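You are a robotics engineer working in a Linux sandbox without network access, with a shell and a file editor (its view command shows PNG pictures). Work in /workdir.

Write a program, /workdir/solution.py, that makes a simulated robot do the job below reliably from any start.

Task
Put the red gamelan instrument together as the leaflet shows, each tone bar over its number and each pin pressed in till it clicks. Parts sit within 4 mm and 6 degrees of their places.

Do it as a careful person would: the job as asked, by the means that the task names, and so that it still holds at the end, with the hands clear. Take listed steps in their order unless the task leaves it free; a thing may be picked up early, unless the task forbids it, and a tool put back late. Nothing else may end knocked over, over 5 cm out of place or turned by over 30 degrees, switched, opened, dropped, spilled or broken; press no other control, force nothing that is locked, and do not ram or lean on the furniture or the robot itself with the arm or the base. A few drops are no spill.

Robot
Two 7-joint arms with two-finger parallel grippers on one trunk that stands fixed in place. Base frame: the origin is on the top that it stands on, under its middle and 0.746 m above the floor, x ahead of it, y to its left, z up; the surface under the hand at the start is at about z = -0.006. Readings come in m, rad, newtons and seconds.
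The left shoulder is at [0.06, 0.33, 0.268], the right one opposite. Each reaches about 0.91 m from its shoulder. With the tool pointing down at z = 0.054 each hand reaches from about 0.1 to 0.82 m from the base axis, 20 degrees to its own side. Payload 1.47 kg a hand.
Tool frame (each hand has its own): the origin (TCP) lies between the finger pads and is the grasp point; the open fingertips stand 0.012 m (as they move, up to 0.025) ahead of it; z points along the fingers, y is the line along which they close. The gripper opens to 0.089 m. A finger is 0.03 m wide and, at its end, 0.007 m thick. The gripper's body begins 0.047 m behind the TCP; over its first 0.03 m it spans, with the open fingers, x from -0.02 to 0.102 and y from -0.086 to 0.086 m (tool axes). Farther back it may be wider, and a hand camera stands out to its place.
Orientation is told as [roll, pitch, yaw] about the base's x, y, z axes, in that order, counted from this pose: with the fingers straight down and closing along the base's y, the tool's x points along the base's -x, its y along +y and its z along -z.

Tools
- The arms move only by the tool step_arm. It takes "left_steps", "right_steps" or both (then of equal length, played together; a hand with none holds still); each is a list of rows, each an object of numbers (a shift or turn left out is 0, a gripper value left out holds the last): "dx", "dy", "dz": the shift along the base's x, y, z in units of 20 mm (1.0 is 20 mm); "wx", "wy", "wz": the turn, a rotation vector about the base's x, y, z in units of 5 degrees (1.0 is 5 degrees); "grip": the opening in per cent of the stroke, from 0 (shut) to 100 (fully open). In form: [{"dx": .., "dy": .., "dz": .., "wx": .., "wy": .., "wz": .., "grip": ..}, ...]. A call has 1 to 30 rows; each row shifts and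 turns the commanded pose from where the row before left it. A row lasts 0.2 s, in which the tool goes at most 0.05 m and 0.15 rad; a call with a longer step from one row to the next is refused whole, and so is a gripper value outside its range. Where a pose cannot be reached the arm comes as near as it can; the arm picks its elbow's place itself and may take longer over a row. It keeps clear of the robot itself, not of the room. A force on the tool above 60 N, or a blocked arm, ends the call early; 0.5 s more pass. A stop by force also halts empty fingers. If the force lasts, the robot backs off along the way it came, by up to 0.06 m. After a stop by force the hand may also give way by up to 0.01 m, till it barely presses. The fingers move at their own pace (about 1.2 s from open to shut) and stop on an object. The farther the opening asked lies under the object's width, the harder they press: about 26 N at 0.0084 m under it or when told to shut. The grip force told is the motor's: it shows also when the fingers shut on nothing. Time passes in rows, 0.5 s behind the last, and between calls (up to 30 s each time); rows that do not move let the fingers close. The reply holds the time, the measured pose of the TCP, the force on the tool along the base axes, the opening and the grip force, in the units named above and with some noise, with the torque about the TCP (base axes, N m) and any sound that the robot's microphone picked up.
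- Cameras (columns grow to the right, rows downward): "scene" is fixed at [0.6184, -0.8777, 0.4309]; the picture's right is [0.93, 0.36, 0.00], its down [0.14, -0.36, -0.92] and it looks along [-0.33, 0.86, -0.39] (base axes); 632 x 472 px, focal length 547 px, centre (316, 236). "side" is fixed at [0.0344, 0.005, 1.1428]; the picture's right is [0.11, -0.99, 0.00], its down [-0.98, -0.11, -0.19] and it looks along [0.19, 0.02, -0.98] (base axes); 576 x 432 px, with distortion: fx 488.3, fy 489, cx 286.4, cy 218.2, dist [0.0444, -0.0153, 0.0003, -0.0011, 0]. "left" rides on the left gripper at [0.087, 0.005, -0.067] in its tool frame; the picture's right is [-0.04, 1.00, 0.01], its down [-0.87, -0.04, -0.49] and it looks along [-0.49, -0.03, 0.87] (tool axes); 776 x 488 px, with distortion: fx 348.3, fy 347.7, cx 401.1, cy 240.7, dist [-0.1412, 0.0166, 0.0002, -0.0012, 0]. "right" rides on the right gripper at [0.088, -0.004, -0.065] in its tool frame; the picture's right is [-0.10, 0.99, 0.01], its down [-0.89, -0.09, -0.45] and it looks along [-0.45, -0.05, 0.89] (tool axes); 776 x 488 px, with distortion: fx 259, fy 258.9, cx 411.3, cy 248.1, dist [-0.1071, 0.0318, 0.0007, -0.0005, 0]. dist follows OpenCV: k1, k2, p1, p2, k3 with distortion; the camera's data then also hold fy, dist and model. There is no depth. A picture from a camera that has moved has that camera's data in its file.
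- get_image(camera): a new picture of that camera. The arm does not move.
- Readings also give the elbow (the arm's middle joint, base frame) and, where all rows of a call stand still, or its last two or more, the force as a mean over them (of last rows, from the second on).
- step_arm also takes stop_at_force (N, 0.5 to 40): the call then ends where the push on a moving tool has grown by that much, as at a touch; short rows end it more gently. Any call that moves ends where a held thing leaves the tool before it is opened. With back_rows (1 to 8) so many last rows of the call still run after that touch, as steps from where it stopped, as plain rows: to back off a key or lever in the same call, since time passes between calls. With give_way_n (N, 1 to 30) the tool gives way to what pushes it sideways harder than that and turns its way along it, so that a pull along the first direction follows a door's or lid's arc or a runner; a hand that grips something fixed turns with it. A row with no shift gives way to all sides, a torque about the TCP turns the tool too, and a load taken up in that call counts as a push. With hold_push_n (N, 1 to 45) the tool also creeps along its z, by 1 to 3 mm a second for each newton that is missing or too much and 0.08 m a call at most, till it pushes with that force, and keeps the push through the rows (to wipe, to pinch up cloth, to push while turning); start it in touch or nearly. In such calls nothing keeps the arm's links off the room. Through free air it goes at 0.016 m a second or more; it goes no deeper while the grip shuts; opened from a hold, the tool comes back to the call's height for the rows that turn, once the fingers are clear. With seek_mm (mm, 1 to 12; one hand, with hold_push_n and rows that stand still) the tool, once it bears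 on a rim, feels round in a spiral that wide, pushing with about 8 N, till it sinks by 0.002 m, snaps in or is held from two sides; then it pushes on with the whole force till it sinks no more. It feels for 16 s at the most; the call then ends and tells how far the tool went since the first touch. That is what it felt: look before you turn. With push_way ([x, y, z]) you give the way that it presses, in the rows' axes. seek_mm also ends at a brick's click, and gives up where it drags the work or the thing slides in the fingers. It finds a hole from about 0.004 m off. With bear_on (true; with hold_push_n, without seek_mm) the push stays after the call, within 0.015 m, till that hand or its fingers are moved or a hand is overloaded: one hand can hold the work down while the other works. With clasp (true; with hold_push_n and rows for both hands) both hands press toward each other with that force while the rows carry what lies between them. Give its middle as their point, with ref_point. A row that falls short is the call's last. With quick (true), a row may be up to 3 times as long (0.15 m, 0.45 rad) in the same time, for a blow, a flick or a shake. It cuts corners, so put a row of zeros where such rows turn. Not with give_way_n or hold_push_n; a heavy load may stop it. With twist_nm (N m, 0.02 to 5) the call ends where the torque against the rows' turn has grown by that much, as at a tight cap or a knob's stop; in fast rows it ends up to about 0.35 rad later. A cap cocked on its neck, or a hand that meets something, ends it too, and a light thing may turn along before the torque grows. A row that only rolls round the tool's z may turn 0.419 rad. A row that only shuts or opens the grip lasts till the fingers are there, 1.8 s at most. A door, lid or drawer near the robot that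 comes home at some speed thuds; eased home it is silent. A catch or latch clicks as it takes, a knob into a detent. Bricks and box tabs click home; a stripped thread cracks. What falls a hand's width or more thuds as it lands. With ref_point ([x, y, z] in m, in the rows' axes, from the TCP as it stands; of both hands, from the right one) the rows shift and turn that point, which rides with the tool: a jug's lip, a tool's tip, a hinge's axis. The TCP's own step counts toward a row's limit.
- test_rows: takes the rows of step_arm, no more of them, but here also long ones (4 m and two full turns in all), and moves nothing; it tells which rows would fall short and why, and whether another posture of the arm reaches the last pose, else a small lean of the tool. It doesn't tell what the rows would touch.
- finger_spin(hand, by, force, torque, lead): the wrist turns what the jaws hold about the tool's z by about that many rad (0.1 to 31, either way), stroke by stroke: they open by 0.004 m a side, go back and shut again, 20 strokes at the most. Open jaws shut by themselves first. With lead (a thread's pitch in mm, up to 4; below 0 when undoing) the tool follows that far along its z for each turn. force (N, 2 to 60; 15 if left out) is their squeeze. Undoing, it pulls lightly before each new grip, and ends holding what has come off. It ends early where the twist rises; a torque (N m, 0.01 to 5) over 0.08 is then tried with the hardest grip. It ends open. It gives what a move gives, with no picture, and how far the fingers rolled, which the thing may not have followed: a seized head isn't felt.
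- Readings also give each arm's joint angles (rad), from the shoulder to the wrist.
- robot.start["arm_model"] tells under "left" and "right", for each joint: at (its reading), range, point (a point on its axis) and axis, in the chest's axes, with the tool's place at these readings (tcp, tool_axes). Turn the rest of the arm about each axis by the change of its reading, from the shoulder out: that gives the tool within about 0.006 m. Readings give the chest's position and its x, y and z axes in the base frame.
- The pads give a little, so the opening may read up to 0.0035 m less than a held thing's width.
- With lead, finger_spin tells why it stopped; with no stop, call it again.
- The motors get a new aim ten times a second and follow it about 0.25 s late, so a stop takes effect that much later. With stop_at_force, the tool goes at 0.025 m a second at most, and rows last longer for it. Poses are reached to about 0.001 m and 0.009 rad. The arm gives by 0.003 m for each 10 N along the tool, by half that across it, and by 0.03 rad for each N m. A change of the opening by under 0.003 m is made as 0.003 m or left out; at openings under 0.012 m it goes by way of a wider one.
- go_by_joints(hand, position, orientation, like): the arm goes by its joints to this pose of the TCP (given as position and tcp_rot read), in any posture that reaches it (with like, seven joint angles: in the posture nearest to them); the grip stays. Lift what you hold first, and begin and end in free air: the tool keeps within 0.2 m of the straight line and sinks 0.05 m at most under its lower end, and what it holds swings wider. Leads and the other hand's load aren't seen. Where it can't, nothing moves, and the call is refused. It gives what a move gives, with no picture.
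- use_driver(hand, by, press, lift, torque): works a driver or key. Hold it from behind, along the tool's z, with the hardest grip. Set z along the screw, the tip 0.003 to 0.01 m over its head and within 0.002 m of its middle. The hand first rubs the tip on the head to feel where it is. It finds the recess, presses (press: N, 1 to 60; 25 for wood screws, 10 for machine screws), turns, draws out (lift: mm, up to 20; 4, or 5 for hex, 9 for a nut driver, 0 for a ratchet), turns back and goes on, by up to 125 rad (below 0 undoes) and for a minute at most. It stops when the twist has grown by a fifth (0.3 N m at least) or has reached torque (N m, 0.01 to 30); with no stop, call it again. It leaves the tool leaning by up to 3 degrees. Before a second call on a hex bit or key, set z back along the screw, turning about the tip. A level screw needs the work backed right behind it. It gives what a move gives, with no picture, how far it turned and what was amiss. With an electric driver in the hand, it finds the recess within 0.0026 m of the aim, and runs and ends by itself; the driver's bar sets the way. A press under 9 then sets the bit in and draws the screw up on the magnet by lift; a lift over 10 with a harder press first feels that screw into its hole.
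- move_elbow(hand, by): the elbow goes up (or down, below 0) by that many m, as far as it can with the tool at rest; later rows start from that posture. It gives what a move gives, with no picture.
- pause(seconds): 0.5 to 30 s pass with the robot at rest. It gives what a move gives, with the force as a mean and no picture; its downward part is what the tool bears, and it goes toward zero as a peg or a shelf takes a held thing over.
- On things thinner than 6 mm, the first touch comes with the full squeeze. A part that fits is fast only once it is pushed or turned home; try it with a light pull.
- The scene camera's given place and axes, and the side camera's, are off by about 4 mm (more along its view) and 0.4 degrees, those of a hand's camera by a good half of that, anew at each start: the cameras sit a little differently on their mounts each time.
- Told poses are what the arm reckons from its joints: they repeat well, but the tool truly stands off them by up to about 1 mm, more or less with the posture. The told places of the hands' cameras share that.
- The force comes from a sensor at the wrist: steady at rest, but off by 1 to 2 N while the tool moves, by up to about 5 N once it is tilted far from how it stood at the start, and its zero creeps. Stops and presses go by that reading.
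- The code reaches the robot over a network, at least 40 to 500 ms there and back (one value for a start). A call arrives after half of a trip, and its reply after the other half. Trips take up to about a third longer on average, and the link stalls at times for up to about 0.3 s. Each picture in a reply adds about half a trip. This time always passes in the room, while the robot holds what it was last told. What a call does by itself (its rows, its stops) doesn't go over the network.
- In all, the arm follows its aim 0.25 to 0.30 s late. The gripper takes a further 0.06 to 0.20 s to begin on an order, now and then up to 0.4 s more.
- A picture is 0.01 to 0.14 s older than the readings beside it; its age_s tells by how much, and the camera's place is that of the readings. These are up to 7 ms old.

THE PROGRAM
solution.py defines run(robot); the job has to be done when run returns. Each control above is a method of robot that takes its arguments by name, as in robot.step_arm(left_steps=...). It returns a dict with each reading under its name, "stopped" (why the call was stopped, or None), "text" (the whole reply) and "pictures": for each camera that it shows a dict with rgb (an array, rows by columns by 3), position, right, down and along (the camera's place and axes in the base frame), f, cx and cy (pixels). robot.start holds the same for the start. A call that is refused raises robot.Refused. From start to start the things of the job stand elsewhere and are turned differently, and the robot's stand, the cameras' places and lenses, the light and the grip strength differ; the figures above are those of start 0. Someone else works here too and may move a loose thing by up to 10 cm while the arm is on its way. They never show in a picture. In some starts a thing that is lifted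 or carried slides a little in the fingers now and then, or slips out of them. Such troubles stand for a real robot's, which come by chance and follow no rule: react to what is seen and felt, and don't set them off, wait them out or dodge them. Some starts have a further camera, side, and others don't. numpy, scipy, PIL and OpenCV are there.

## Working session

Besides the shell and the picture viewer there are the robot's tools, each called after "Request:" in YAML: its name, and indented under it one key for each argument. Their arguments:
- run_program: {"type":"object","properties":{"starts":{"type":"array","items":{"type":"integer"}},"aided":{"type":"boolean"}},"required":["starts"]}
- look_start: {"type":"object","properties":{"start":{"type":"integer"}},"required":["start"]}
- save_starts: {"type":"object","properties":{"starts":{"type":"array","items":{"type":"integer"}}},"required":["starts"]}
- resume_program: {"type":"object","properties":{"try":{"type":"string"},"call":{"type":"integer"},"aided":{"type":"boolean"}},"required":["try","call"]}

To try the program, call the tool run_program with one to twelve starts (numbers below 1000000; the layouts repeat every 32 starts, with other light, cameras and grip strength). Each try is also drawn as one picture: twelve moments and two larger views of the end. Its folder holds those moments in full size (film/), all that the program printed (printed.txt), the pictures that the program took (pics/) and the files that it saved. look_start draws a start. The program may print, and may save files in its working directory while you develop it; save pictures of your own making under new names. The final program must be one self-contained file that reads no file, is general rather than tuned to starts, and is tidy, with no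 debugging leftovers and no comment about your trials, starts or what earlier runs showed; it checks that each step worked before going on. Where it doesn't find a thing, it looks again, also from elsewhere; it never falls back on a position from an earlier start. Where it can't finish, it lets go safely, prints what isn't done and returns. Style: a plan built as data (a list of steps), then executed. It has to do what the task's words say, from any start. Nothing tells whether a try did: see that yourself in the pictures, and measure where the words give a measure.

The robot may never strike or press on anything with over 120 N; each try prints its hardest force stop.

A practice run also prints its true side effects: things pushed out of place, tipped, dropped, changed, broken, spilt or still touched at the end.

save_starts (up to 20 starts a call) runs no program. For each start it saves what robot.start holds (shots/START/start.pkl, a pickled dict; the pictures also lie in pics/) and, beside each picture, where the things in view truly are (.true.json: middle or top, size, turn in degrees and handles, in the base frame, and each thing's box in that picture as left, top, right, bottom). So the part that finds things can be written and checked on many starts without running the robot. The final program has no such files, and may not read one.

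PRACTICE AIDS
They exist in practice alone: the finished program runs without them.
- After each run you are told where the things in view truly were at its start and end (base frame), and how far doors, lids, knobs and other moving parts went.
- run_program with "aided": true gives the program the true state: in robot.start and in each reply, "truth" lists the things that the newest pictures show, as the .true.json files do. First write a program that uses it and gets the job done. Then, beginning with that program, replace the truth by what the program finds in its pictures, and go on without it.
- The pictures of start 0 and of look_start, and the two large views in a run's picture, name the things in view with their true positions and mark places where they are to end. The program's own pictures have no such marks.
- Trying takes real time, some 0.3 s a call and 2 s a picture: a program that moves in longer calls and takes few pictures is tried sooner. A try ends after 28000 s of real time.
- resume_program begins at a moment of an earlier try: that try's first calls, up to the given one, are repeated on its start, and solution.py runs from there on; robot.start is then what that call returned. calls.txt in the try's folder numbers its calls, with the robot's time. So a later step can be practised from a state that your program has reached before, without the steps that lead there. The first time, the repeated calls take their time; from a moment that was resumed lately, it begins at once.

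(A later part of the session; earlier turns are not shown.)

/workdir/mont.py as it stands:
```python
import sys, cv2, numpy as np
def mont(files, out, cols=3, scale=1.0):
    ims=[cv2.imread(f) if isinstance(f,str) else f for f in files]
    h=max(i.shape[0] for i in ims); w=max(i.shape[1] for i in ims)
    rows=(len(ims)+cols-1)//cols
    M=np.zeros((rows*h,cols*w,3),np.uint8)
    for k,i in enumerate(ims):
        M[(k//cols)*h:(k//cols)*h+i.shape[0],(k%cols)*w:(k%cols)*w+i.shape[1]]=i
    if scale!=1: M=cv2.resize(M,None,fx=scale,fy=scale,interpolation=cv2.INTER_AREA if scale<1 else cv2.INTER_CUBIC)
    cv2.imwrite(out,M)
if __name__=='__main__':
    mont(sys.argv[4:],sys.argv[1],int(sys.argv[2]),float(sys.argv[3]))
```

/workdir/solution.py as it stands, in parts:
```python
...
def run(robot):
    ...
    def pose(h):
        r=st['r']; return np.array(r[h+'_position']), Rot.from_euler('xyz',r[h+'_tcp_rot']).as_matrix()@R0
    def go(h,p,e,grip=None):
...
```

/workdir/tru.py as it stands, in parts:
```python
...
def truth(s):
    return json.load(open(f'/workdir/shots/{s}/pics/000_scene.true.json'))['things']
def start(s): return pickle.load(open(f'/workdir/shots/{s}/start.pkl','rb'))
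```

```bash
cd /workdir; cat > cam.py <<'E'
import numpy as np, cv2, json
def load(path):
    p=json.load(open(path.replace('.png','.json'))); p['rgb']=cv2.imread(path)[...,::-1].copy(); return p
def proj(p,X):
    X=np.asarray(X,float); R=np.array([p['right'],p['down'],p['along']]); c=(X-np.array(p['position']))@R.T
    z=np.maximum(c[...,2],1e-4); x=c[...,0]/z; y=c[...,1]/z
    k1,k2,p1,p2,k3=p.get('dist',[0]*5); r2=x*x+y*y; bad=(c[...,2]<0.01)|(r2>6); r2=np.minimum(r2,6); g=1+k1*r2+k2*r2**2+k3*r2**3
    u=p['f']*(x*g+2*p1*x*y+p2*(r2+2*x*x))+p['cx']; v=p.get('fy',p['f'])*(y*g+p1*(r2+2*y*y)+2*p2*x*y)+p['cy']
    return np.stack([np.where(bad,-1e4,u),np.where(bad,-1e4,v)],-1)
def top(p,z,x0,x1,y0,y1,res):
    xs=np.arange(x1,x0,-res); ys=np.arange(y1,y0,-res)
    X=np.stack([*np.meshgrid(xs,ys,indexing='ij'),np.full((len(xs),len(ys)),z)],-1)
    uv=proj(p,X).astype(np.float32)
    return cv2.remap(p['rgb'],uv[...,0],uv[...,1],cv2.INTER_LINEAR)
def grid(im,x0,x1,y0,y1,res,step):
    im=im.copy()
    for x in np.arange(np.ceil(x0/step)*step,x1,step):
        r=int(round((x1-x)/res)); im[min(r,im.shape[0]-1),::3]=255; cv2.putText(im,f'{x:.2f}',(0,r),0,0.4,(255,255,0),1)
    for y in np.arange(np.ceil(y0/step)*step,y1,step):
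        c=int(round((y1-y)/res)); im[::3,min(c,im.shape[1]-1)]=255; cv2.putText(im,f'{y:.2f}',(c,10),0,0.4,(255,255,0),1)
    return im
E
python3 - <<'E'
from cam import *; from tru import *; from mont import mont
ims=[]
for s in (19,13,15,31):
    st=start(s); z=truth(s)[0]['foot_top_z'][0]
    for c in ('left','side','scene'):
        b=(-0.4,1.1,-1.0,1.2,0.0035)
        ims.append(grid(top(st['pictures'][c],z,*b),*b,0.2)[...,::-1])
mont(ims,'v/a.png',3,1)
for s in range(32):
    st=start(s); print(s,[ (round(st['pictures'][c]['f']),st['pictures'][c].get('model'),list(map(float,st['pictures'][c].get('dist',[])[:2]))) for c in ('left','right')], st['left_elbow'], st['arm_model']['left']['point'][0],st['arm_model']['right']['point'][0],st['chest position'][2])
E
```

```text
0 [(348, 'radial', [-0.1412, 0.0166]), (259, 'radial', [-0.1071, 0.0318])] [0.005, 0.4809, 0.5191] [0.06, 0.33, 0.0] [0.06, -0.33, 0.0] 0.2681
1 [(305, 'radial', [-0.1248, 0.0355]), (284, 'radial', [-0.1316, 0.0536])] [0.135, 0.5319, 0.473] [0.06, 0.33, 0.0] [0.06, -0.33, 0.0] 0.2679
2 [(257, 'radial', [-0.1064, 0.0305]), (319, 'radial', [-0.1557, 0.0483])] [0.0522, 0.333, 0.5661] [0.06, 0.33, 0.0] [0.06, -0.33, 0.0] 0.268
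3 [(312, 'radial', [-0.0846, 0.0158]), (285, 'radial', [-0.1369, 0.0522])] [0.0329, 0.26, 0.5559] [0.06, 0.33, 0.0] [0.06, -0.33, 0.0] 0.2679
4 [(283, 'radial', [-0.1273, 0.0419]), (310, 'radial', [-0.133, 0.0198])] [-0.0231, 0.5389, 0.463] [0.06, 0.33, 0.0] [0.06, -0.33, 0.0] 0.268
5 [(270, 'radial', [-0.1079, 0.0256]), (324, 'radial', [-0.1435, 0.036])] [0.0629, 0.265, 0.5579] [0.06, 0.33, 0.0] [0.06, -0.33, 0.0] 0.2681
6 [(257, 'radial', [-0.1011, 0.0342]), (256, 'radial', [-0.0938, 0.023])] [0.0291, 0.2572, 0.555] [0.06, 0.33, 0.0] [0.06, -0.33, 0.0] 0.268
7 [(282, 'radial', [-0.1384, 0.0332]), (289, 'radial', [-0.0899, 0.0184])] [0.073, 0.4121, 0.5542] [0.06, 0.33, 0.0] [0.06, -0.33, 0.0] 0.2679
8 [(286, 'radial', [-0.0917, 0.0318]), (299, 'radial', [-0.1128, 0.0207])] [0.029, 0.2592, 0.555] [0.06, 0.33, 0.0] [0.06, -0.33, 0.0] 0.2681
9 [(285, 'radial', [-0.1402, 0.0297]), (267, 'radial', [-0.1268, 0.042])] [0.084, 0.4159, 0.5518] [0.06, 0.33, 0.0] [0.06, -0.33, 0.0] 0.2681
10 [(359, 'radial', [-0.143, 0.0208]), (270, 'radial', [-0.1107, 0.0415])] [0.046, 0.3628, 0.563] [0.06, 0.33, 0.0] [0.06, -0.33, 0.0] 0.268
11 [(272, 'radial', [-0.0935, 0.0184]), (270, 'radial', [-0.1481, 0.0382])] [0.07, 0.253, 0.556] [0.06, 0.33, 0.0] [0.06, -0.33, 0.0] 0.268
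12 [(298, 'radial', [-0.1435, 0.0564]), (302, 'radial', [-0.1158, 0.0284])] [-0.013, 0.2061, 0.528] [0.06, 0.33, 0.0] [0.06, -0.33, 0.0] 0.2679
13 [(270, 'radial', [-0.1143, 0.0248]), (338, 'radial', [-0.1575, 0.043])] [0.0849, 0.4012, 0.5561] [0.06, 0.33, 0.0] [0.06, -0.33, 0.0] 0.268
14 [(305, 'radial', [-0.0912, 0.0218]), (283, 'radial', [-0.1399, 0.0419])] [0.067, 0.3491, 0.5651] [0.06, 0.33, 0.0] [0.06, -0.33, 0.0] 0.268
15 [(270, 'radial', [-0.1202, 0.0323]), (304, 'radial', [-0.1408, 0.0364])] [0.0462, 0.3101, 0.5648] [0.06, 0.33, 0.0] [0.06, -0.33, 0.0] 0.2679
16 [(328, 'radial', [-0.1513, 0.0225]), (257, 'radial', [-0.1068, 0.0332])] [0.0249, 0.374, 0.5598] [0.06, 0.33, 0.0] [0.06, -0.33, 0.0] 0.2679
17 [(313, 'radial', [-0.1086, 0.0197]), (247, 'radial', [-0.0917, 0.0283])] [0.0759, 0.337, 0.5651] [0.06, 0.33, 0.0] [0.06, -0.33, 0.0] 0.2679
18 [(288, 'radial', [-0.1542, 0.0301]), (263, 'radial', [-0.1282, 0.0327])] [0.044, 0.3079, 0.564] [0.06, 0.33, 0.0] [0.06, -0.33, 0.0] 0.268
19 [(304, 'radial', [-0.0838, 0.0141]), (296, 'radial', [-0.1062, 0.0272])] [0.0411, 0.3709, 0.5621] [0.06, 0.33, 0.0] [0.06, -0.33, 0.0] 0.268
20 [(305, 'radial', [-0.079, 0.0243]), (263, 'radial', [-0.1102, 0.0243])] [0.001, 0.5131, 0.496] [0.06, 0.33, 0.0] [0.06, -0.33, 0.0] 0.268
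21 [(325, 'radial', [-0.1244, 0.0204]), (307, 'radial', [-0.1061, 0.028])] [-0.015, 0.416, 0.5429] [0.06, 0.33, 0.0] [0.06, -0.33, 0.0] 0.2681
22 [(309, 'radial', [-0.1511, 0.0389]), (261, 'radial', [-0.1003, 0.04])] [0.076, 0.2739, 0.5601] [0.06, 0.33, 0.0] [0.06, -0.33, 0.0] 0.2678
23 [(287, 'radial', [-0.1516, 0.0556]), (322, 'radial', [-0.0989, 0.0166])] [0.0989, 0.2541, 0.553] [0.06, 0.33, 0.0] [0.06, -0.33, 0.0] 0.268
24 [(294, 'radial', [-0.0832, 0.0169]), (258, 'radial', [-0.09, 0.0282])] [0.0289, 0.267, 0.5571] [0.06, 0.33, 0.0] [0.06, -0.33, 0.0] 0.268
25 [(319, 'radial', [-0.1031, 0.0258]), (281, 'radial', [-0.0813, 0.0118])] [0.1419, 0.274, 0.5489] [0.06, 0.33, 0.0] [0.06, -0.33, 0.0] 0.268
26 [(252, 'radial', [-0.0852, 0.0281]), (308, 'radial', [-0.1224, 0.0209])] [0.039, 0.23, 0.5469] [0.06, 0.33, 0.0] [0.06, -0.33, 0.0] 0.268
27 [(271, 'radial', [-0.0923, 0.022]), (340, 'radial', [-0.1362, 0.0285])] [0.0679, 0.3189, 0.565] [0.06, 0.33, 0.0] [0.06, -0.33, 0.0] 0.268
28 [(297, 'radial', [-0.1277, 0.0324]), (261, 'radial', [-0.0873, 0.0354])] [-0.005, 0.2211, 0.537] [0.06, 0.33, 0.0] [0.06, -0.33, 0.0] 0.2679
29 [(336, 'radial', [-0.1132, 0.0118]), (282, 'radial', [-0.1471, 0.037])] [0.0731, 0.2691, 0.5589] [0.06, 0.33, 0.0] [0.06, -0.33, 0.0] 0.2679
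30 [(265, 'radial', [-0.1128, 0.0313]), (278, 'radial', [-0.1436, 0.0412])] [0.047, 0.362, 0.5641] [0.06, 0.33, 0.0] [0.06, -0.33, 0.0] 0.268
31 [(292, 'radial', [-0.0832, 0.0304]), (330, 'radial', [-0.1443, 0.0485])] [0.0151, 0.2791, 0.5579] [0.06, 0.33, 0.0] [0.06, -0.33, 0.0] 0.2681
```

View /workdir/v/a.png

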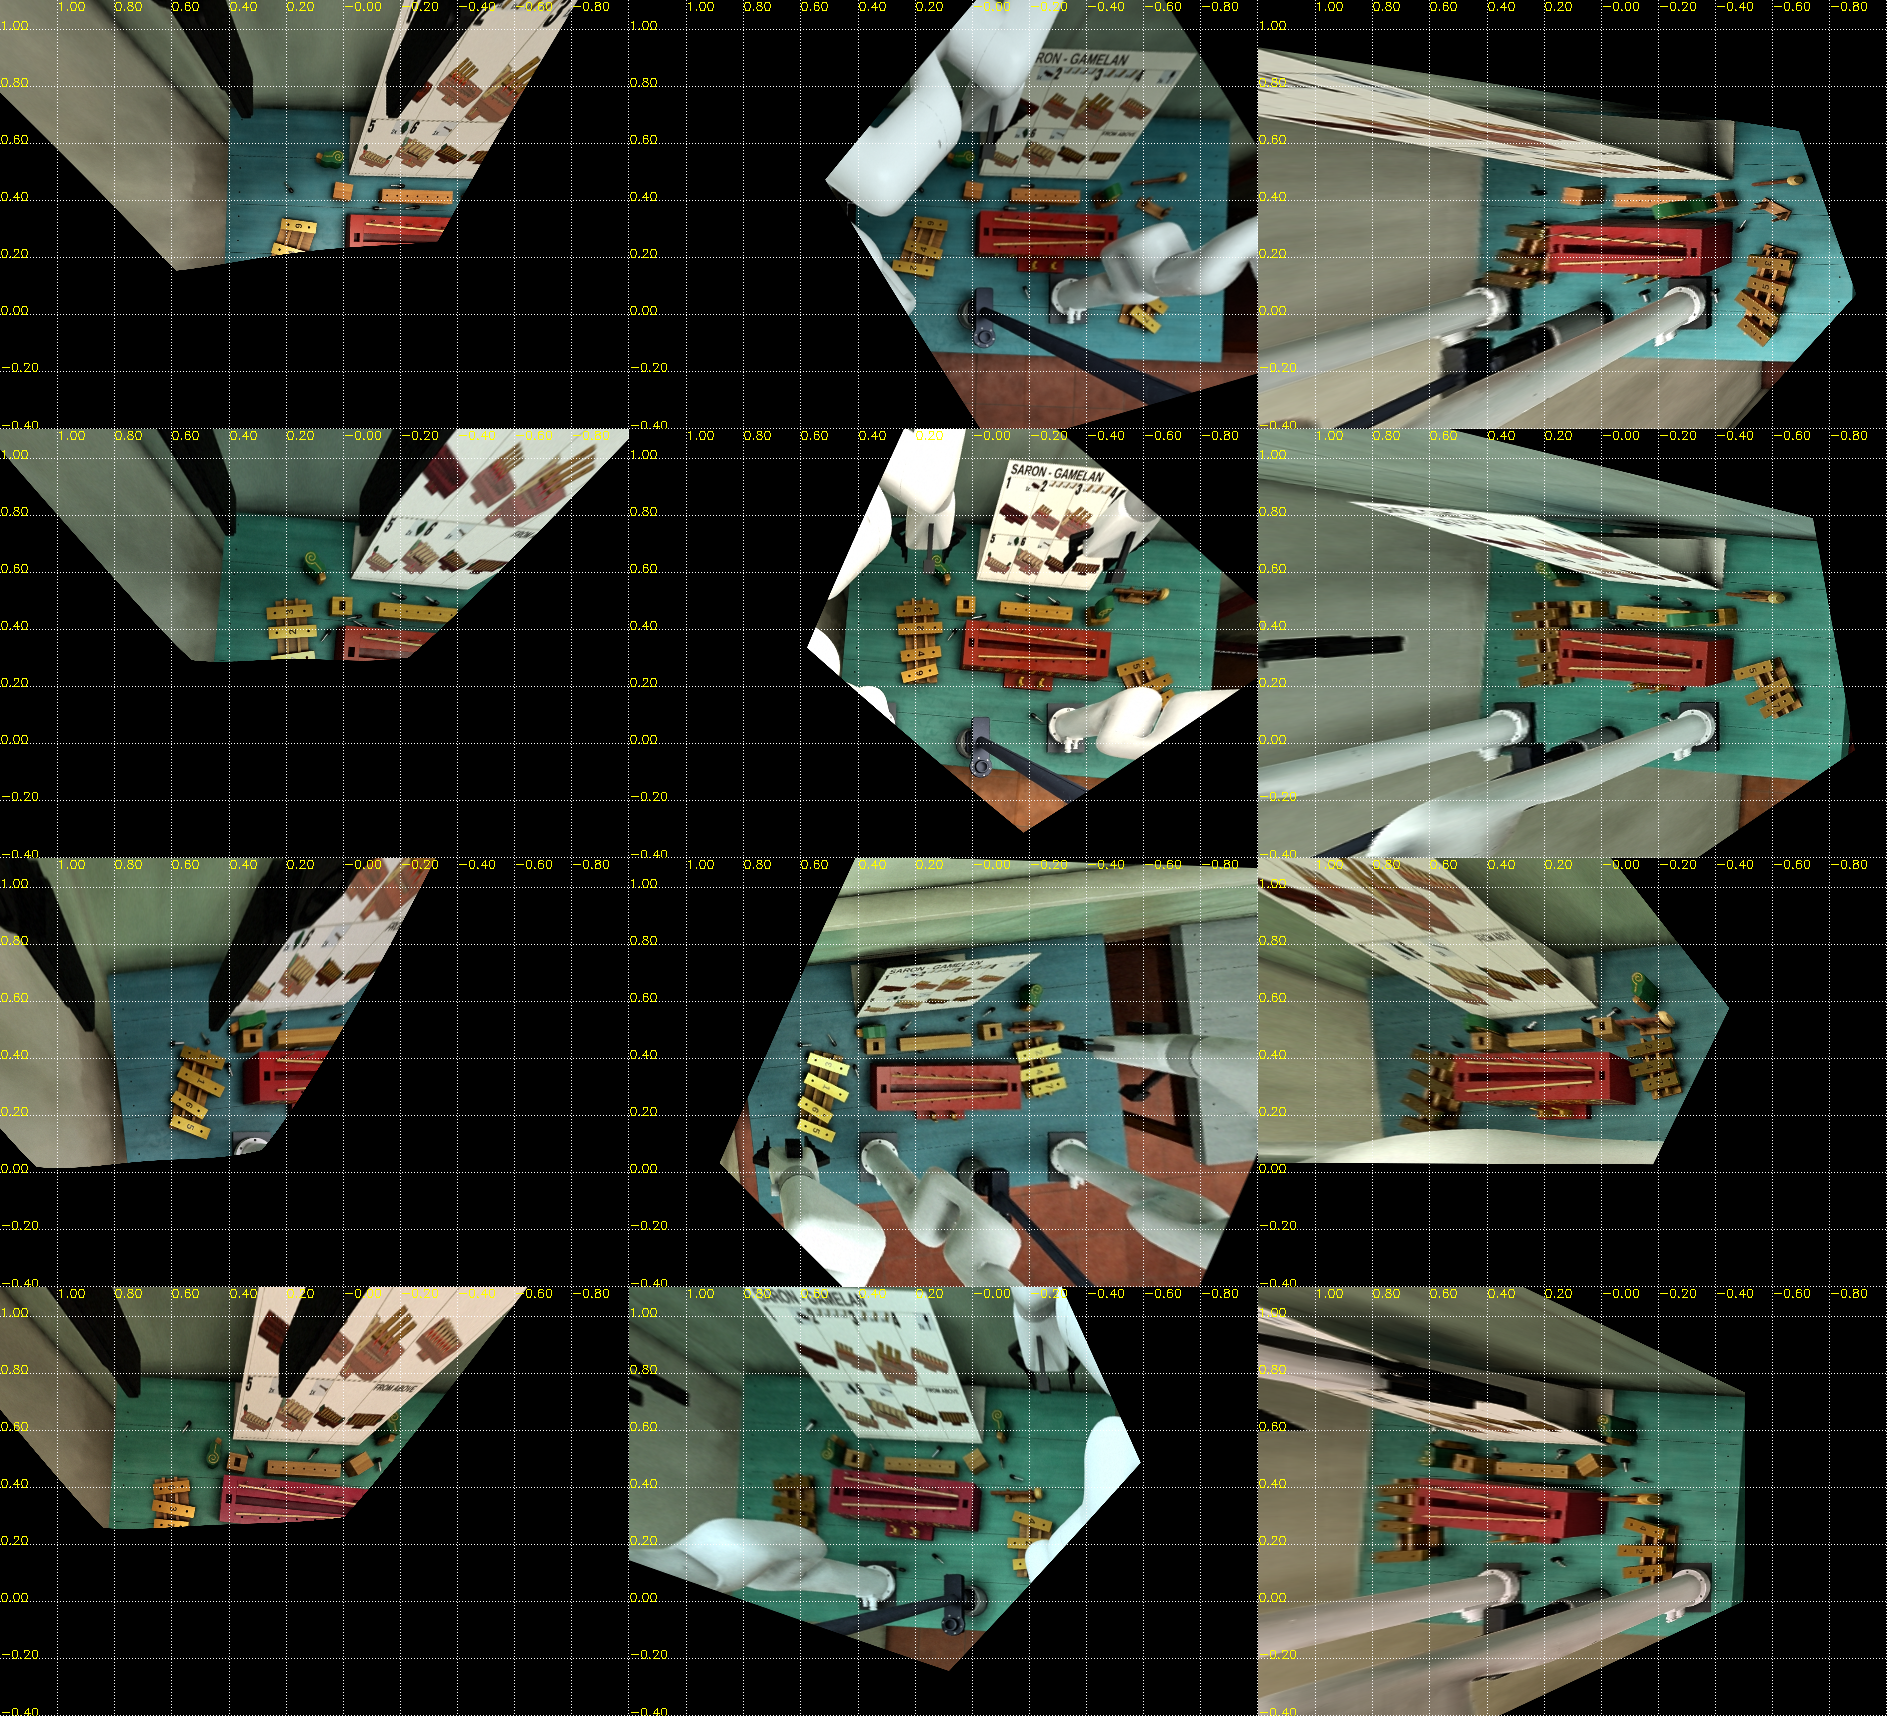

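```bash
cd /workdir; python3 - <<'E'
from cam import *; from tru import *; from mont import mont
ims=[]
for s in range(32):
    print(s,start(s)['pictures']['side']['position'],end='; ')
for s in (15,0,21):
    st=start(s); z=truth(s)[0]['foot_top_z'][0]
    for zz in (z,z-0.74):
        b=(-0.6,1.3,-1.2,1.5,0.0045)
        ims.append(grid(top(st['pictures']['side'],zz,*b),*b,0.2)[...,::-1])
mont(ims,'v/a.png',2,1)
E
```

```text
0 [0.0344 0.005  1.1428]; 1 [-0.1239  0.5694  0.9691]; 2 [-0.1109 -0.694   0.9027]; 3 [0.7281 0.7009 0.9147]; 4 [ 0.531  -1.0648  0.9728]; 5 [-0.0736  0.8754  0.7635]; 6 [ 0.1124 -0.6618  0.6965]; 7 [-0.1004 -1.0538  0.8784]; 8 [-0.1537  0.6804  0.7646]; 9 [0.1198 0.1329 1.137 ]; 10 [-0.0227 -0.9814  1.1207]; 11 [0.023  0.3968 1.4212]; 12 [-0.2884  0.8084  0.66  ]; 13 [-0.073   0.259   0.9409]; 14 [-0.2204  0.2154  0.9772]; 15 [0.6087 0.7773 0.9639]; 16 [ 0.0488 -0.9261  0.6878]; 17 [-0.0179 -0.9234  0.6785]; 18 [-0.0108  0.2324  1.1829]; 19 [-0.0876  0.3102  0.9962]; 20 [ 0.8252 -0.7161  0.7   ]; 21 [0.002  0.0847 1.1639]; 22 [-0.1096  0.0871  1.1065]; 23 [-0.3641 -1.1969  1.032 ]; 24 [-0.1481  0.7626  0.8032]; 25 [-0.018  -0.7268  0.878 ]; 26 [ 0.9172 -0.076   1.0159]; 27 [ 0.1524 -0.9637  0.812 ]; 28 [0.5055 0.7535 0.9999]; 29 [ 0.0055 -0.8035  0.7993]; 30 [ 0.0797 -0.2321  1.1166]; 31 [-0.0717 -0.4739  0.8364]; 
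```

View /workdir/v/a.png

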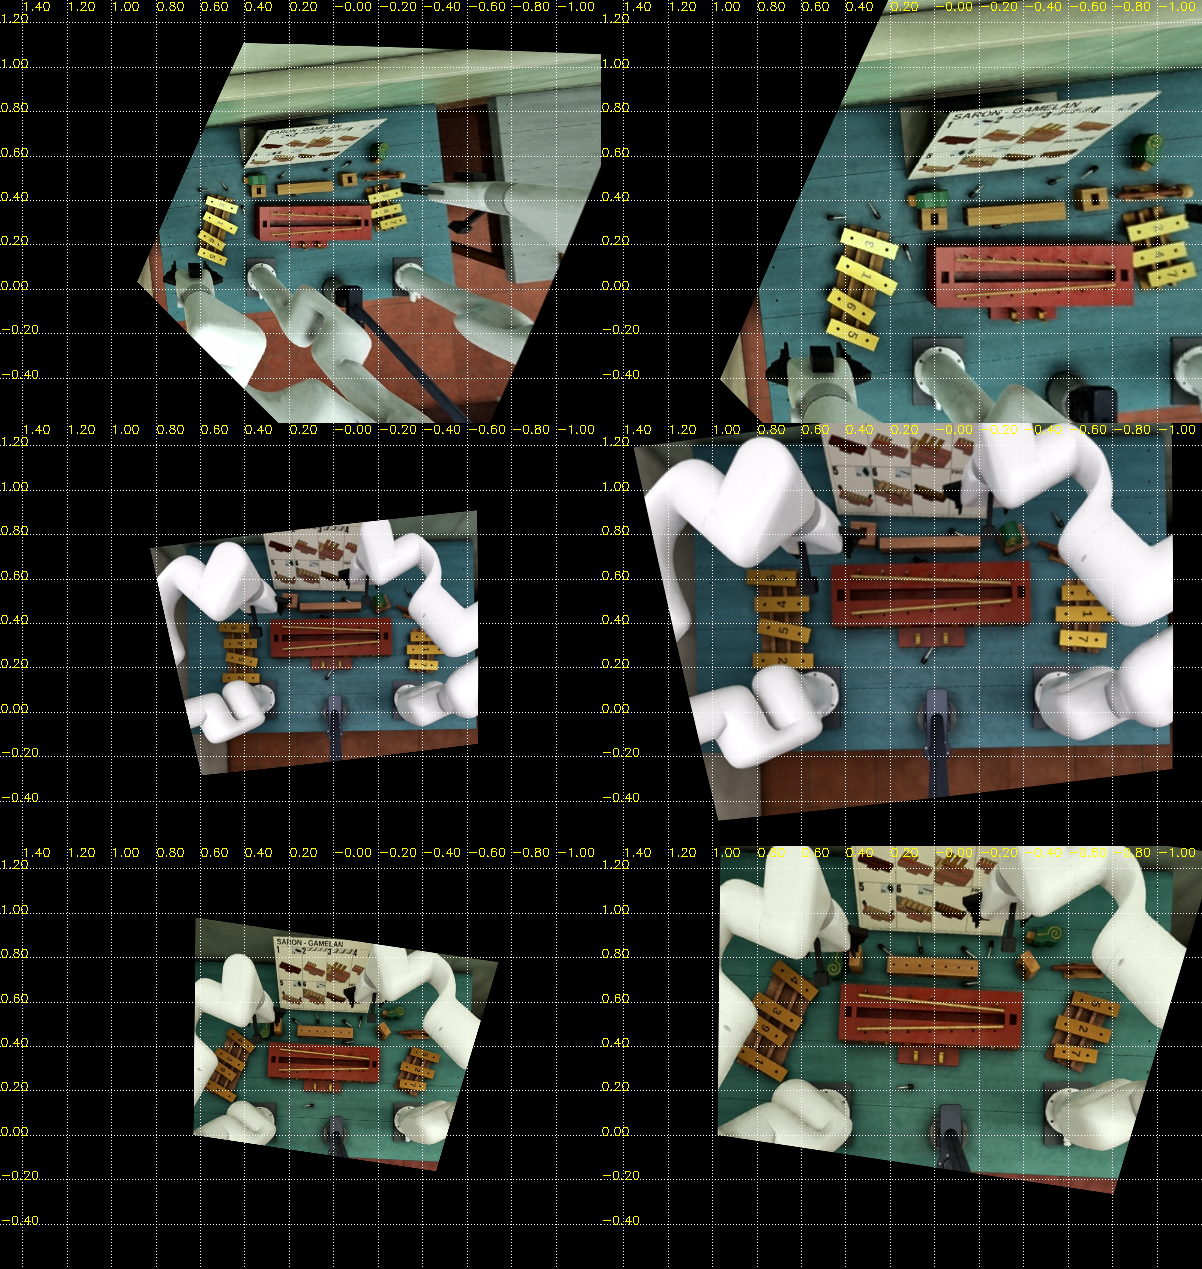

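View /workdir/runs/004_start19/pics/000_side.png

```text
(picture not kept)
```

```bash
cd /workdir; mkdir -p exp; cat > exp/lib.py <<'E'
import numpy as np, json, pickle, time
from scipy.spatial.transform import Rotation as Rot
np.set_printoptions(precision=4,suppress=True,linewidth=200)
R0=np.diag([-1.,1,-1])
def unit(v): v=np.asarray(v,float); return v/np.linalg.norm(v,axis=-1,keepdims=True)
def E(r,p,y): return Rot.from_euler('xyz',[r,p,y],degrees=True).as_matrix()@R0
def axes(z,x):
    z=unit(z); y=unit(np.cross(z,x)); return np.stack([np.cross(y,z),y,z],1)
class Kin:
    def __init__(s,start,h):
        m=start['arm_model'][h]; o=np.array(start['chest position'])
        s.at=np.array(m['at']); s.rng=np.array(m['range']); s.pt=np.array(m['point'])+o; s.ax=unit(m['axis'])
        s.tcp=np.array(m['tcp'])+o; s.R=np.array(m['tool_axes']).T; s.sg=np.sign(s.ax[0,2])
    def fk(s,q):
        R=np.eye(3); t=np.zeros(3); P=[];A=[]
        for i in range(7):
            p=R@s.pt[i]+t; a=R@s.ax[i]; P.append(p);A.append(a)
            Q=Rot.from_rotvec(a*(q[i]-s.at[i])).as_matrix(); R=Q@R; t=Q@(t-p)+p
        return R@s.tcp+t,R@s.R,np.array(P),np.array(A)
    def ik(s,p,R):
        best=None
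        w=p-0.25*R[:,2]-s.pt[0]
        for q5,q6 in ((0,1.0),(1.5,1.0),(-1.5,1.0),(0,-0.8),(2.8,0.8),(-2.8,0.8)):
            q=np.array([s.sg*np.arctan2(w[1],w[0]),-0.2,0,2.0,q5,q6,0.])
            for it in range(60):
                a,B,P,A=s.fk(q)
                e=np.r_[p-a,0.3*np.cross(B[:,2],R[:,2])]
                J=np.c_[np.cross(A,a-P),0.3*(A-np.outer(A@B[:,2],B[:,2]))].T; J[:,2]=0; J[:,6]=0
                d=J.T@np.linalg.solve(J@J.T+1e-4*np.eye(6),e); q=np.clip(q+d/max(1,abs(d).max()/0.3),s.rng[:,0]+0.05,s.rng[:,1]-0.05)
                if np.linalg.norm(e)<1e-5: break
            a,B,P,A=s.fk(q)
            if np.linalg.norm(e)>1e-3 or B[:,2]@R[:,2]<0: continue
            q[6]=Rot.from_matrix(R@B.T).as_rotvec()@A[6]
            c=abs(q[4])+(q[5]<0)
            if abs(q[6])<3.03 and (best is None or c<best[0]): best=(c,q)
        return None if best is None else best[1]
class B:
    def __init__(s,robot):
        s.robot=robot; s.r=robot.start; s.k={h:Kin(robot.start,h) for h in ('left','right')}; s.log=[]
        s.mount={}
        for h in s.k:
            c=robot.start['pictures'][h]; p,R=s.pose(h)
            s.mount[h]=(R.T@(c['position']-p),R.T@np.array([c['right'],c['down'],c['along']]).T)
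    def pose(s,h): return np.array(s.r[h+'_position']), Rot.from_euler('xyz',s.r[h+'_tcp_rot']).as_matrix()@R0
    def show(s,h,tag=''):
        r=s.r; known=('position','tcp_rot','contact_force','moment','gripper_width','gripper_force','joint angles','elbow')
        ex={k:v for k,v in r.items() if k not in('text','time','truth','pictures','chest position','chest axes') and not k.endswith(known) and v is not None}
        print(tag,h,r['time'],r[h+'_position'],r[h+'_tcp_rot'],'F',r[h+'_contact_force'],'w',r[h+'_gripper_width'],r[h+'_gripper_force'],ex)
    def line(s,h,p,R=None,grip=None,v=0.045,**kw):
        p0,Ra=s.pose(h); R=Ra if R is None else R
        w=Rot.from_matrix(R@Ra.T).as_rotvec(); d=np.array(p)-p0
        n=min(30,int(max(np.linalg.norm(d)/v,np.linalg.norm(w)/0.14))+1)
        rows=[dict(zip(['dx','dy','dz','wx','wy','wz'],[*(d/n/0.02),*(np.degrees(w)/n/5)])) for _ in range(n)]
        if grip is not None: rows[0]['grip']=grip
        s.r=s.robot.step_arm(**{h+'_steps':rows},**kw); s.show(h,'line err%s'%((s.pose(h)[0]-p)*1000).round(1))
    def grip(s,h,g):
        s.r=s.robot.step_arm(**{h+'_steps':[{'grip':g}]}); s.show(h,'grip')
    def go(s,h,p,R):
        p=np.array(p,float); q=s.k[h].ik(p,R)
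        if q is None: print('NO IK',h,p); return False
        t0=s.r['time']; q0=np.array(s.r[h+'_joint angles']); w=time.time()
        try: s.r=s.robot.go_by_joints(hand=h,position=p.tolist(),orientation=Rot.from_matrix(R@R0).as_euler('xyz').tolist(),like=q.tolist())
        except s.robot.Refused as e: print('REFUSED',h,p,q,e); return False
        s.show(h,'go dt%.1f dqmax%.2f real%.1f qerr%s err%s'%(s.r['time']-t0,abs(q-q0).max(),time.time()-w,(np.array(s.r[h+'_joint angles'])-q).round(2),((s.pose(h)[0]-p)*1000).round(1))); return True
    def campose(s,h,target,R,dist,uv=(0,-0.15)):
        t,M=s.mount[h]; d=R@M@unit([*uv,1]); return np.array(target)-d*dist-R@t,R
    def pic(s,c,tag=''):
        r=s.robot.get_image(camera=c); p=r['pictures'][c]
        p.update(cam=c,tag=tag,poses={h:s.pose(h) for h in s.k},width={h:s.r[h+'_gripper_width'] for h in s.k},truth=r.get('truth'),q={h:s.r[h+'_joint angles'] for h in s.k}); s.log.append(p); return p
    def save(s): pickle.dump(s.log,open('log.pkl','wb'))
E
cat > exp/e2.py <<'E'
def run(robot):
    b=B(robot); T=robot.start['truth']; t0=time.time()
    b.go('right',[0.2,-0.6,0.3],E(0,0,-60))
    for y in (0.1,0.0,-0.1):
        b.go('left',[0.52,y,0.2],E(0,-15,-20)); b.pic('left','leaf')
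    # trough from several sides
    c=np.array([0.313,0.007,0.055])
    for tg,yaw,pitch,d in (((0,0,0),-40,20,0.35),((0,0.15,0),0,20,0.2),((0,-0.12,0),-20,20,0.2),((0,0.12,0),-90,10,0.2),((0,0.1,0),-170,15,0.25),((0,0.1,0),80,15,0.25),((-0.11,0,-0.03),-20,10,0.2),((-0.11,0,-0.03),-90,0,0.2)):
        if b.go('left',*b.campose('left',c+tg,E(0,pitch,yaw),d)): b.pic('left','trough')
    for yaw,pitch in ((-90,28),(90,28),(-20,10),(-90,0)):
        if b.go('left',*b.campose('left',[0.558,0.318,0.02],E(0,pitch,yaw),0.19)): b.pic('left','scroll')
    # gripper seen by the other hand
    b.go('left',[0.35,0.25,0.3],E(0,0,-20))
    b.go('right',[0.35,-0.05,0.25],E(0,0,-80+180))
    b.go('left',*b.campose('left',[0.35,-0.05,0.28],E(0,-55,-80),0.25))
    for g in (100,50,15,0):
        b.grip('right',g); b.pic('left','grip')
    b.grip('right',15)
    for yaw in (10,-35,-80):
        b.go('right',[0.35,-0.05,0.25],E(0,0,yaw)); b.pic('left','grip')
    b.save(); print('real',time.time()-t0)
E
cat exp/lib.py exp/e2.py > solution.py
```

```text
(no output)
```

Request:
run_program:
  starts: [10]
  aided: true

```text
start 10: the program ran to its end; ended at 98 s after 47 calls; force stops 0; side effects: none; picture: runs/005_start10/film.png
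truly, at the start (base frame, m): saron trough middle [0.313, 0.007, 0.039], turned -83.0 degrees; tone bar middle [0.332, 0.391, 0.022], turned -158.0 degrees; tone bar middle [0.19, 0.363, 0.022], turned -176.0 degrees; tone bar middle [0.379, -0.369, 0.021], turned -176.0 degrees; tone bar middle [0.317, -0.375, 0.021], turned -168.0 degrees; tone bar middle [0.268, 0.378, 0.022], turned 16.0 degrees; tone bar middle [0.254, -0.397, 0.021], turned 11.0 degrees; tone bar middle [0.414, 0.421, 0.022], turned 24.0 degrees; end scroll middle [0.558, 0.318, 0.019], turned 174.0 degrees; end scroll middle [0.501, -0.199, 0.054], turned 101.0 degrees; wooden mallet middle [0.463, -0.471, 0.011], turned 3.0 degrees; bar pin middle [0.513, -0.032, 0.021], turned 171.0 degrees; bar pin middle [0.116, 0.003, 0.006], turned -88.0 degrees; bar pin middle [0.539, -0.06, 0.006], turned 80.0 degrees; bar pin middle [0.558, -0.105, 0.006], turned -165.0 degrees; bar pin middle [0.549, 0.062, 0.006], turned 154.0 degrees
truly, at the end (base frame, m): saron trough middle [0.313, 0.007, 0.039], turned -83.0 degrees; tone bar middle [0.332, 0.391, 0.022], turned -158.0 degrees; tone bar middle [0.19, 0.363, 0.022], turned -176.0 degrees; tone bar middle [0.379, -0.369, 0.021], turned -176.0 degrees; tone bar middle [0.317, -0.375, 0.021], turned -168.0 degrees; tone bar middle [0.268, 0.378, 0.022], turned 16.0 degrees; tone bar middle [0.254, -0.397, 0.021], turned 11.0 degrees; tone bar middle [0.414, 0.421, 0.022], turned 24.0 degrees; end scroll middle [0.558, 0.318, 0.019], turned 174.0 degrees; end scroll middle [0.501, -0.199, 0.054], turned 101.0 degrees; wooden mallet middle [0.463, -0.471, 0.011], turned 3.0 degrees; bar pin middle [0.513, -0.032, 0.021], turned 171.0 degrees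; bar pin middle [0.116, 0.003, 0.006], turned -88.0 degrees; bar pin middle [0.539, -0.06, 0.006], turned 80.0 degrees; bar pin middle [0.558, -0.105, 0.006], turned -165.0 degrees; bar pin middle [0.549, 0.062, 0.006], turned 154.0 degrees
0.2  0. ] left 62.7 [0.5926, 0.3006, 0.1198] [0.0, 0.174, -0.346] F [0.0, 0.0, -0.1] w 0.0888 0.1 {}
go dt3.2 dqmax1.24 real2.0 qerr[ 0.01  0.   -0.   -0.    0.    0.   -0.01] err[-0.5 -0.8  0.4] left 65.9 [0.5528, 0.2965, 0.1253] [-0.002, 0.0, -1.574] F [-0.2, 0.1, 0.2] w 0.0888 0.0 {}
NO IK left [0.35 0.25 0.3 ]
go dt6.9 dqmax4.57 real4.8 qerr[ 0.02 -0.   -0.01  0.   -0.01 -0.    0.01] err[-0.5  0.  -0.1] right 72.8 [0.3495, -0.05, 0.2499] [-0.003, 0.0, 1.742] F [0.1, -0.1, -0.2] w 0.0888 0.0 {}
go dt2.4 dqmax1.08 real2.1 qerr[-0.01 -0.    0.01  0.    0.01  0.   -0.  ] err[-0.3 -0.6 -0.1] left 75.2 [0.3211, 0.079, 0.3702] [0.0, -0.96, -1.391] F [0.1, 1.8, -1.6] w 0.0888 0.1 {}
grip right 76.4 [0.3495, -0.0501, 0.2499] [-0.003, 0.0, 1.743] F [0.1, 0.0, -0.1] w 0.0888 0.1 {'left_mean force': [0.25, 1.94, -1.65], 'right_mean force': [0.08, -0.09, -0.09], "right joints allow a turn about the tool's z of": [0.873, -5.411]}
grip right 79.1 [0.3495, -0.0501, 0.2499] [-0.003, 0.0, 1.743] F [0.1, -0.1, -0.1] w 0.0448 0.1 {'left_mean force': [0.21, 1.99, -1.67], 'right_mean force': [0.08, -0.09, -0.09], "right joints allow a turn about the tool's z of": [0.873, -5.411]}
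grip right 81.5 [0.3495, -0.0501, 0.2499] [-0.003, 0.0, 1.743] F [0.0, -0.1, -0.2] w 0.0127 0.1 {'left_mean force': [0.24, 2.02, -1.64], 'right_mean force': [0.03, -0.08, -0.07], "right joints allow a turn about the tool's z of": [0.873, -5.411]}
grip right 83.6 [0.3495, -0.0501, 0.2499] [-0.003, 0.0, 1.743] F [-0.1, -0.1, -0.1] w 0.0 22.8 {'left_mean force': [0.21, 1.98, -1.7], 'right_mean force': [0.01, -0.08, -0.08], "right joints allow a turn about the tool's z of": [0.873, -5.411]}
grip right 85.8 [0.3495, -0.0501, 0.2498] [-0.003, 0.0, 1.743] F [0.0, -0.1, -0.1] w 0.0127 0.0 {'left_mean force': [0.17, 1.93, -1.73], 'right_mean force': [0.03, -0.08, -0.07], "right joints allow a turn about the tool's z of": [0.873, -5.411]}
go dt6.4 dqmax4.72 real4.6 qerr[ 0.02 -0.   -0.02  0.   -0.01 -0.    0.  ] err[-0.1 -0.4 -0.3] right 92.2 [0.3499, -0.0504, 0.2497] [0.0, 0.0, 0.174] F [0.0, 0.0, 0.0] w 0.0127 0.1 {}
go dt2.6 dqmax0.78 real1.6 qerr[-0.07 -0.    0.06 -0.    0.02 -0.   -0.01] err[-0.3 -0.2  0.2] right 94.8 [0.3497, -0.0502, 0.2502] [0.0, 0.0, -0.612] F [0.1, 0.0, 0.0] w 0.0127 0.1 {}
go dt2.7 dqmax0.80 real1.8 qerr[-0.03 -0.    0.03 -0.    0.    0.   -0.  ] err[-0.3  0.2  0.1] right 97.5 [0.3497, -0.0498, 0.2501] [0.0, -0.002, -1.4] F [0.2, -0.1, -0.1] w 0.0127 0.0 {}
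real 87.71105337142944
```

```bash
cd /workdir; R=$(ls -d runs/* | tail -1); ls $R; cut -c1-260 $R/printed.txt
```

```text
calls.txt
film
film.png
log.pkl
pics
printed.txt
solution.py
NO IK right [ 0.2 -0.6  0.3]
go dt1.9 dqmax0.61 real1.4 qerr[ 0.06  0.   -0.06 -0.    0.    0.   -0.  ] err[ 0.2 -0.2 -0.1] left 1.9 [0.5202, 0.0998, 0.1999] [0.0, -0.26, -0.349] F [0.0, 0.1, 0.1] w 0.0888 0.1 {}
go dt2.8 dqmax0.21 real1.7 qerr[-0.02 -0.    0.02  0.   -0.01  0.   -0.  ] err[0.6 1.1 0.4] left 4.7 [0.5206, 0.0011, 0.2004] [0.0, -0.262, -0.349] F [0.2, 0.3, 0.2] w 0.0888 0.1 {}
go dt2.1 dqmax0.30 real1.2 qerr[-0.06  0.    0.07 -0.   -0.04  0.01  0.02] err[0.7 0.7 0.3] left 6.8 [0.5207, -0.0993, 0.2003] [0.002, -0.26, -0.349] F [-0.4, 0.2, 0.0] w 0.0888 0.0 {}
go dt3.6 dqmax0.92 real2.3 qerr[-0.09  0.    0.1  -0.   -0.02 -0.    0.02] err[-0.5 -0.2  0.1] left 10.4 [0.3451, -0.0301, 0.3065] [0.004, 0.349, -0.7] F [-0.1, -0.2, 0.0] w 0.0888 0.0 {}
go dt3.5 dqmax0.79 real2.1 qerr[ 0.09  0.   -0.09 -0.   -0.01  0.    0.  ] err[0.2 0.2 0.8] left 13.9 [0.3681, 0.1523, 0.1573] [0.002, 0.351, -0.002] F [-0.1, 0.2, -0.3] w 0.0888 0.1 {}
go dt3.5 dqmax0.88 real2.2 qerr[-0.01 -0.    0.01  0.01 -0.   -0.    0.  ] err[-0.2  1.   0.1] left 17.4 [0.3628, -0.1354, 0.1566] [-0.003, 0.351, -0.349] F [-0.1, 0.3, -0.3] w 0.0888 0.0 {}
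go dt8.3 dqmax5.11 real5.6 qerr[-0.04  0.    0.04 -0.    0.01  0.   -0.01] err[-0.2 -0.3  0.3] left 25.7 [0.3079, 0.0902, 0.1648] [0.0, 0.176, -1.571] F [0.0, -0.3, 0.3] w 0.0888 0.0 {}
go dt3.1 dqmax1.19 real2.0 qerr[ 0.04 -0.   -0.04  0.   -0.02  0.01  0.02] err[-0.1  0.5  0.3] left 28.8 [0.2731, 0.1062, 0.2108] [0.003, 0.26, -2.965] F [0.1, 0.1, 0.2] w 0.0888 0.1 {}
go dt4.8 dqmax2.74 real3.0 qerr[ 0.01  0.   -0.01 -0.   -0.01 -0.    0.01] err[0.3 0.  0.1] left 33.6 [0.3257, 0.1449, 0.2106] [0.002, 0.262, 1.396] F [0.1, 0.6, -0.4] w 0.0888 0.1 {}
go dt3.0 dqmax1.10 real1.9 qerr[-0.14  0.    0.14 -0.    0.01  0.   -0.01] err[-0.6  0.  -0.1] left 36.6 [0.235, -0.01, 0.1344] [0.004, 0.173, -0.354] F [0.1, 0.3, 0.0] w 0.0888 0.0 {}
go dt7.7 dqmax5.30 real5.6 qerr[-0.09  0.    0.09 -0.    0.03  0.   -0.02] err[ 0.4 -0.2 -0.3] left 44.3 [0.1985, -0.0101, 0.1389] [-0.003, -0.002, -1.567] F [0.2, 0.1, 0.1] w 0.0888 0.1 {}
go dt3.5 dqmax0.75 real2.4 qerr[ 0.02  0.   -0.01 -0.    0.01  0.   -0.  ] err[ 0.  -0.9 -0.1] left 47.8 [0.5533, 0.2496, 0.1028] [-0.001, 0.491, -1.569] F [-0.2, 0.1, 0.1] w 0.0888 0.1 {}
go dt7.5 dqmax4.43 real5.4 qerr[-0.01  0.    0.02 -0.   -0.01 -0.    0.  ] err[-0.   0.3 -0.1] left 55.3 [0.5627, 0.3858, 0.1028] [0.004, 0.49, 1.572] F [0.1, 0.8, -0.8] w 0.0888 0.1 {}
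go dt7.4 dqmax5.09 real5.7 qerr[ 0.05 -0.   -0.06  0.    0.03 -0.   -0.02] err[-0.1  0.2  0. ] left 62.7 [0.5926, 0.3006, 0.1198] [0.0, 0.174, -0.346] F [0.0, 0.0, -0.1] w 0.0888 0.1 {}
go dt3.2 dqmax1.24 real2.0 qerr[ 0.01  0.   -0.   -0.    0.    0.   -0.01] err[-0.5 -0.8  0.4] left 65.9 [0.5528, 0.2965, 0.1253] [-0.002, 0.0, -1.574] F [-0.2, 0.1, 0.2] w 0.0888 0.0 {}
NO IK left [0.35 0.25 0.3 ]
go dt6.9 dqmax4.57 real4.8 qerr[ 0.02 -0.   -0.01  0.   -0.01 -0.    0.01] err[-0.5  0.  -0.1] right 72.8 [0.3495, -0.05, 0.2499] [-0.003, 0.0, 1.742] F [0.1, -0.1, -0.2] w 0.0888 0.0 {}
go dt2.4 dqmax1.08 real2.1 qerr[-0.01 -0.    0.01  0.    0.01  0.   -0.  ] err[-0.3 -0.6 -0.1] left 75.2 [0.3211, 0.079, 0.3702] [0.0, -0.96, -1.391] F [0.1, 1.8, -1.6] w 0.0888 0.1 {}
grip right 76.4 [0.3495, -0.0501, 0.2499] [-0.003, 0.0, 1.743] F [0.1, 0.0, -0.1] w 0.0888 0.1 {'left_mean force': [0.25, 1.94, -1.65], 'right_mean force': [0.08, -0.09, -0.09], "right joints allow a turn about the tool's z of": [0.873, -5.411]}
grip right 79.1 [0.3495, -0.0501, 0.2499] [-0.003, 0.0, 1.743] F [0.1, -0.1, -0.1] w 0.0448 0.1 {'left_mean force': [0.21, 1.99, -1.67], 'right_mean force': [0.08, -0.09, -0.09], "right joints allow a turn about the tool's z of": [0.873, -5.411]}
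grip right 81.5 [0.3495, -0.0501, 0.2499] [-0.003, 0.0, 1.743] F [0.0, -0.1, -0.2] w 0.0127 0.1 {'left_mean force': [0.24, 2.02, -1.64], 'right_mean force': [0.03, -0.08, -0.07], "right joints allow a turn about the tool's z of": [0.873, -5.411]}
grip right 83.6 [0.3495, -0.0501, 0.2499] [-0.003, 0.0, 1.743] F [-0.1, -0.1, -0.1] w 0.0 22.8 {'left_mean force': [0.21, 1.98, -1.7], 'right_mean force': [0.01, -0.08, -0.08], "right joints allow a turn about the tool's z of": [0.873, -5.411]}
grip right 85.8 [0.3495, -0.0501, 0.2498] [-0.003, 0.0, 1.743] F [0.0, -0.1, -0.1] w 0.0127 0.0 {'left_mean force': [0.17, 1.93, -1.73], 'right_mean force': [0.03, -0.08, -0.07], "right joints allow a turn about the tool's z of": [0.873, -5.411]}
go dt6.4 dqmax4.72 real4.6 qerr[ 0.02 -0.   -0.02  0.   -0.01 -0.    0.  ] err[-0.1 -0.4 -0.3] right 92.2 [0.3499, -0.0504, 0.2497] [0.0, 0.0, 0.174] F [0.0, 0.0, 0.0] w 0.0127 0.1 {}
go dt2.6 dqmax0.78 real1.6 qerr[-0.07 -0.    0.06 -0.    0.02 -0.   -0.01] err[-0.3 -0.2  0.2] right 94.8 [0.3497, -0.0502, 0.2502] [0.0, 0.0, -0.612] F [0.1, 0.0, 0.0] w 0.0127 0.1 {}
go dt2.7 dqmax0.80 real1.8 qerr[-0.03 -0.    0.03 -0.    0.    0.   -0.  ] err[-0.3  0.2  0.1] right 97.5 [0.3497, -0.0498, 0.2501] [0.0, -0.002, -1.4] F [0.2, -0.1, -0.1] w 0.0127 0.0 {}
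real 87.71105337142944
```

```bash
cd /workdir; python3 - <<'E'
import pickle,cv2,numpy as np
from mont import mont
L=pickle.load(open('runs/005_start10/log.pkl','rb'))
g=lambda t:[cv2.rotate(p['rgb'][...,::-1],cv2.ROTATE_180) for p in L if p['tag']==t]
mont(g('leaf')+g('scroll')[:3],'v/a.png',2,1.25)
mont(g('grip')[:1]+g('grip')[2:3]+g('grip')[4:7]+g('scroll')[3:],'v/b.png',2,1.1)
E
```

```text
(no output)
```

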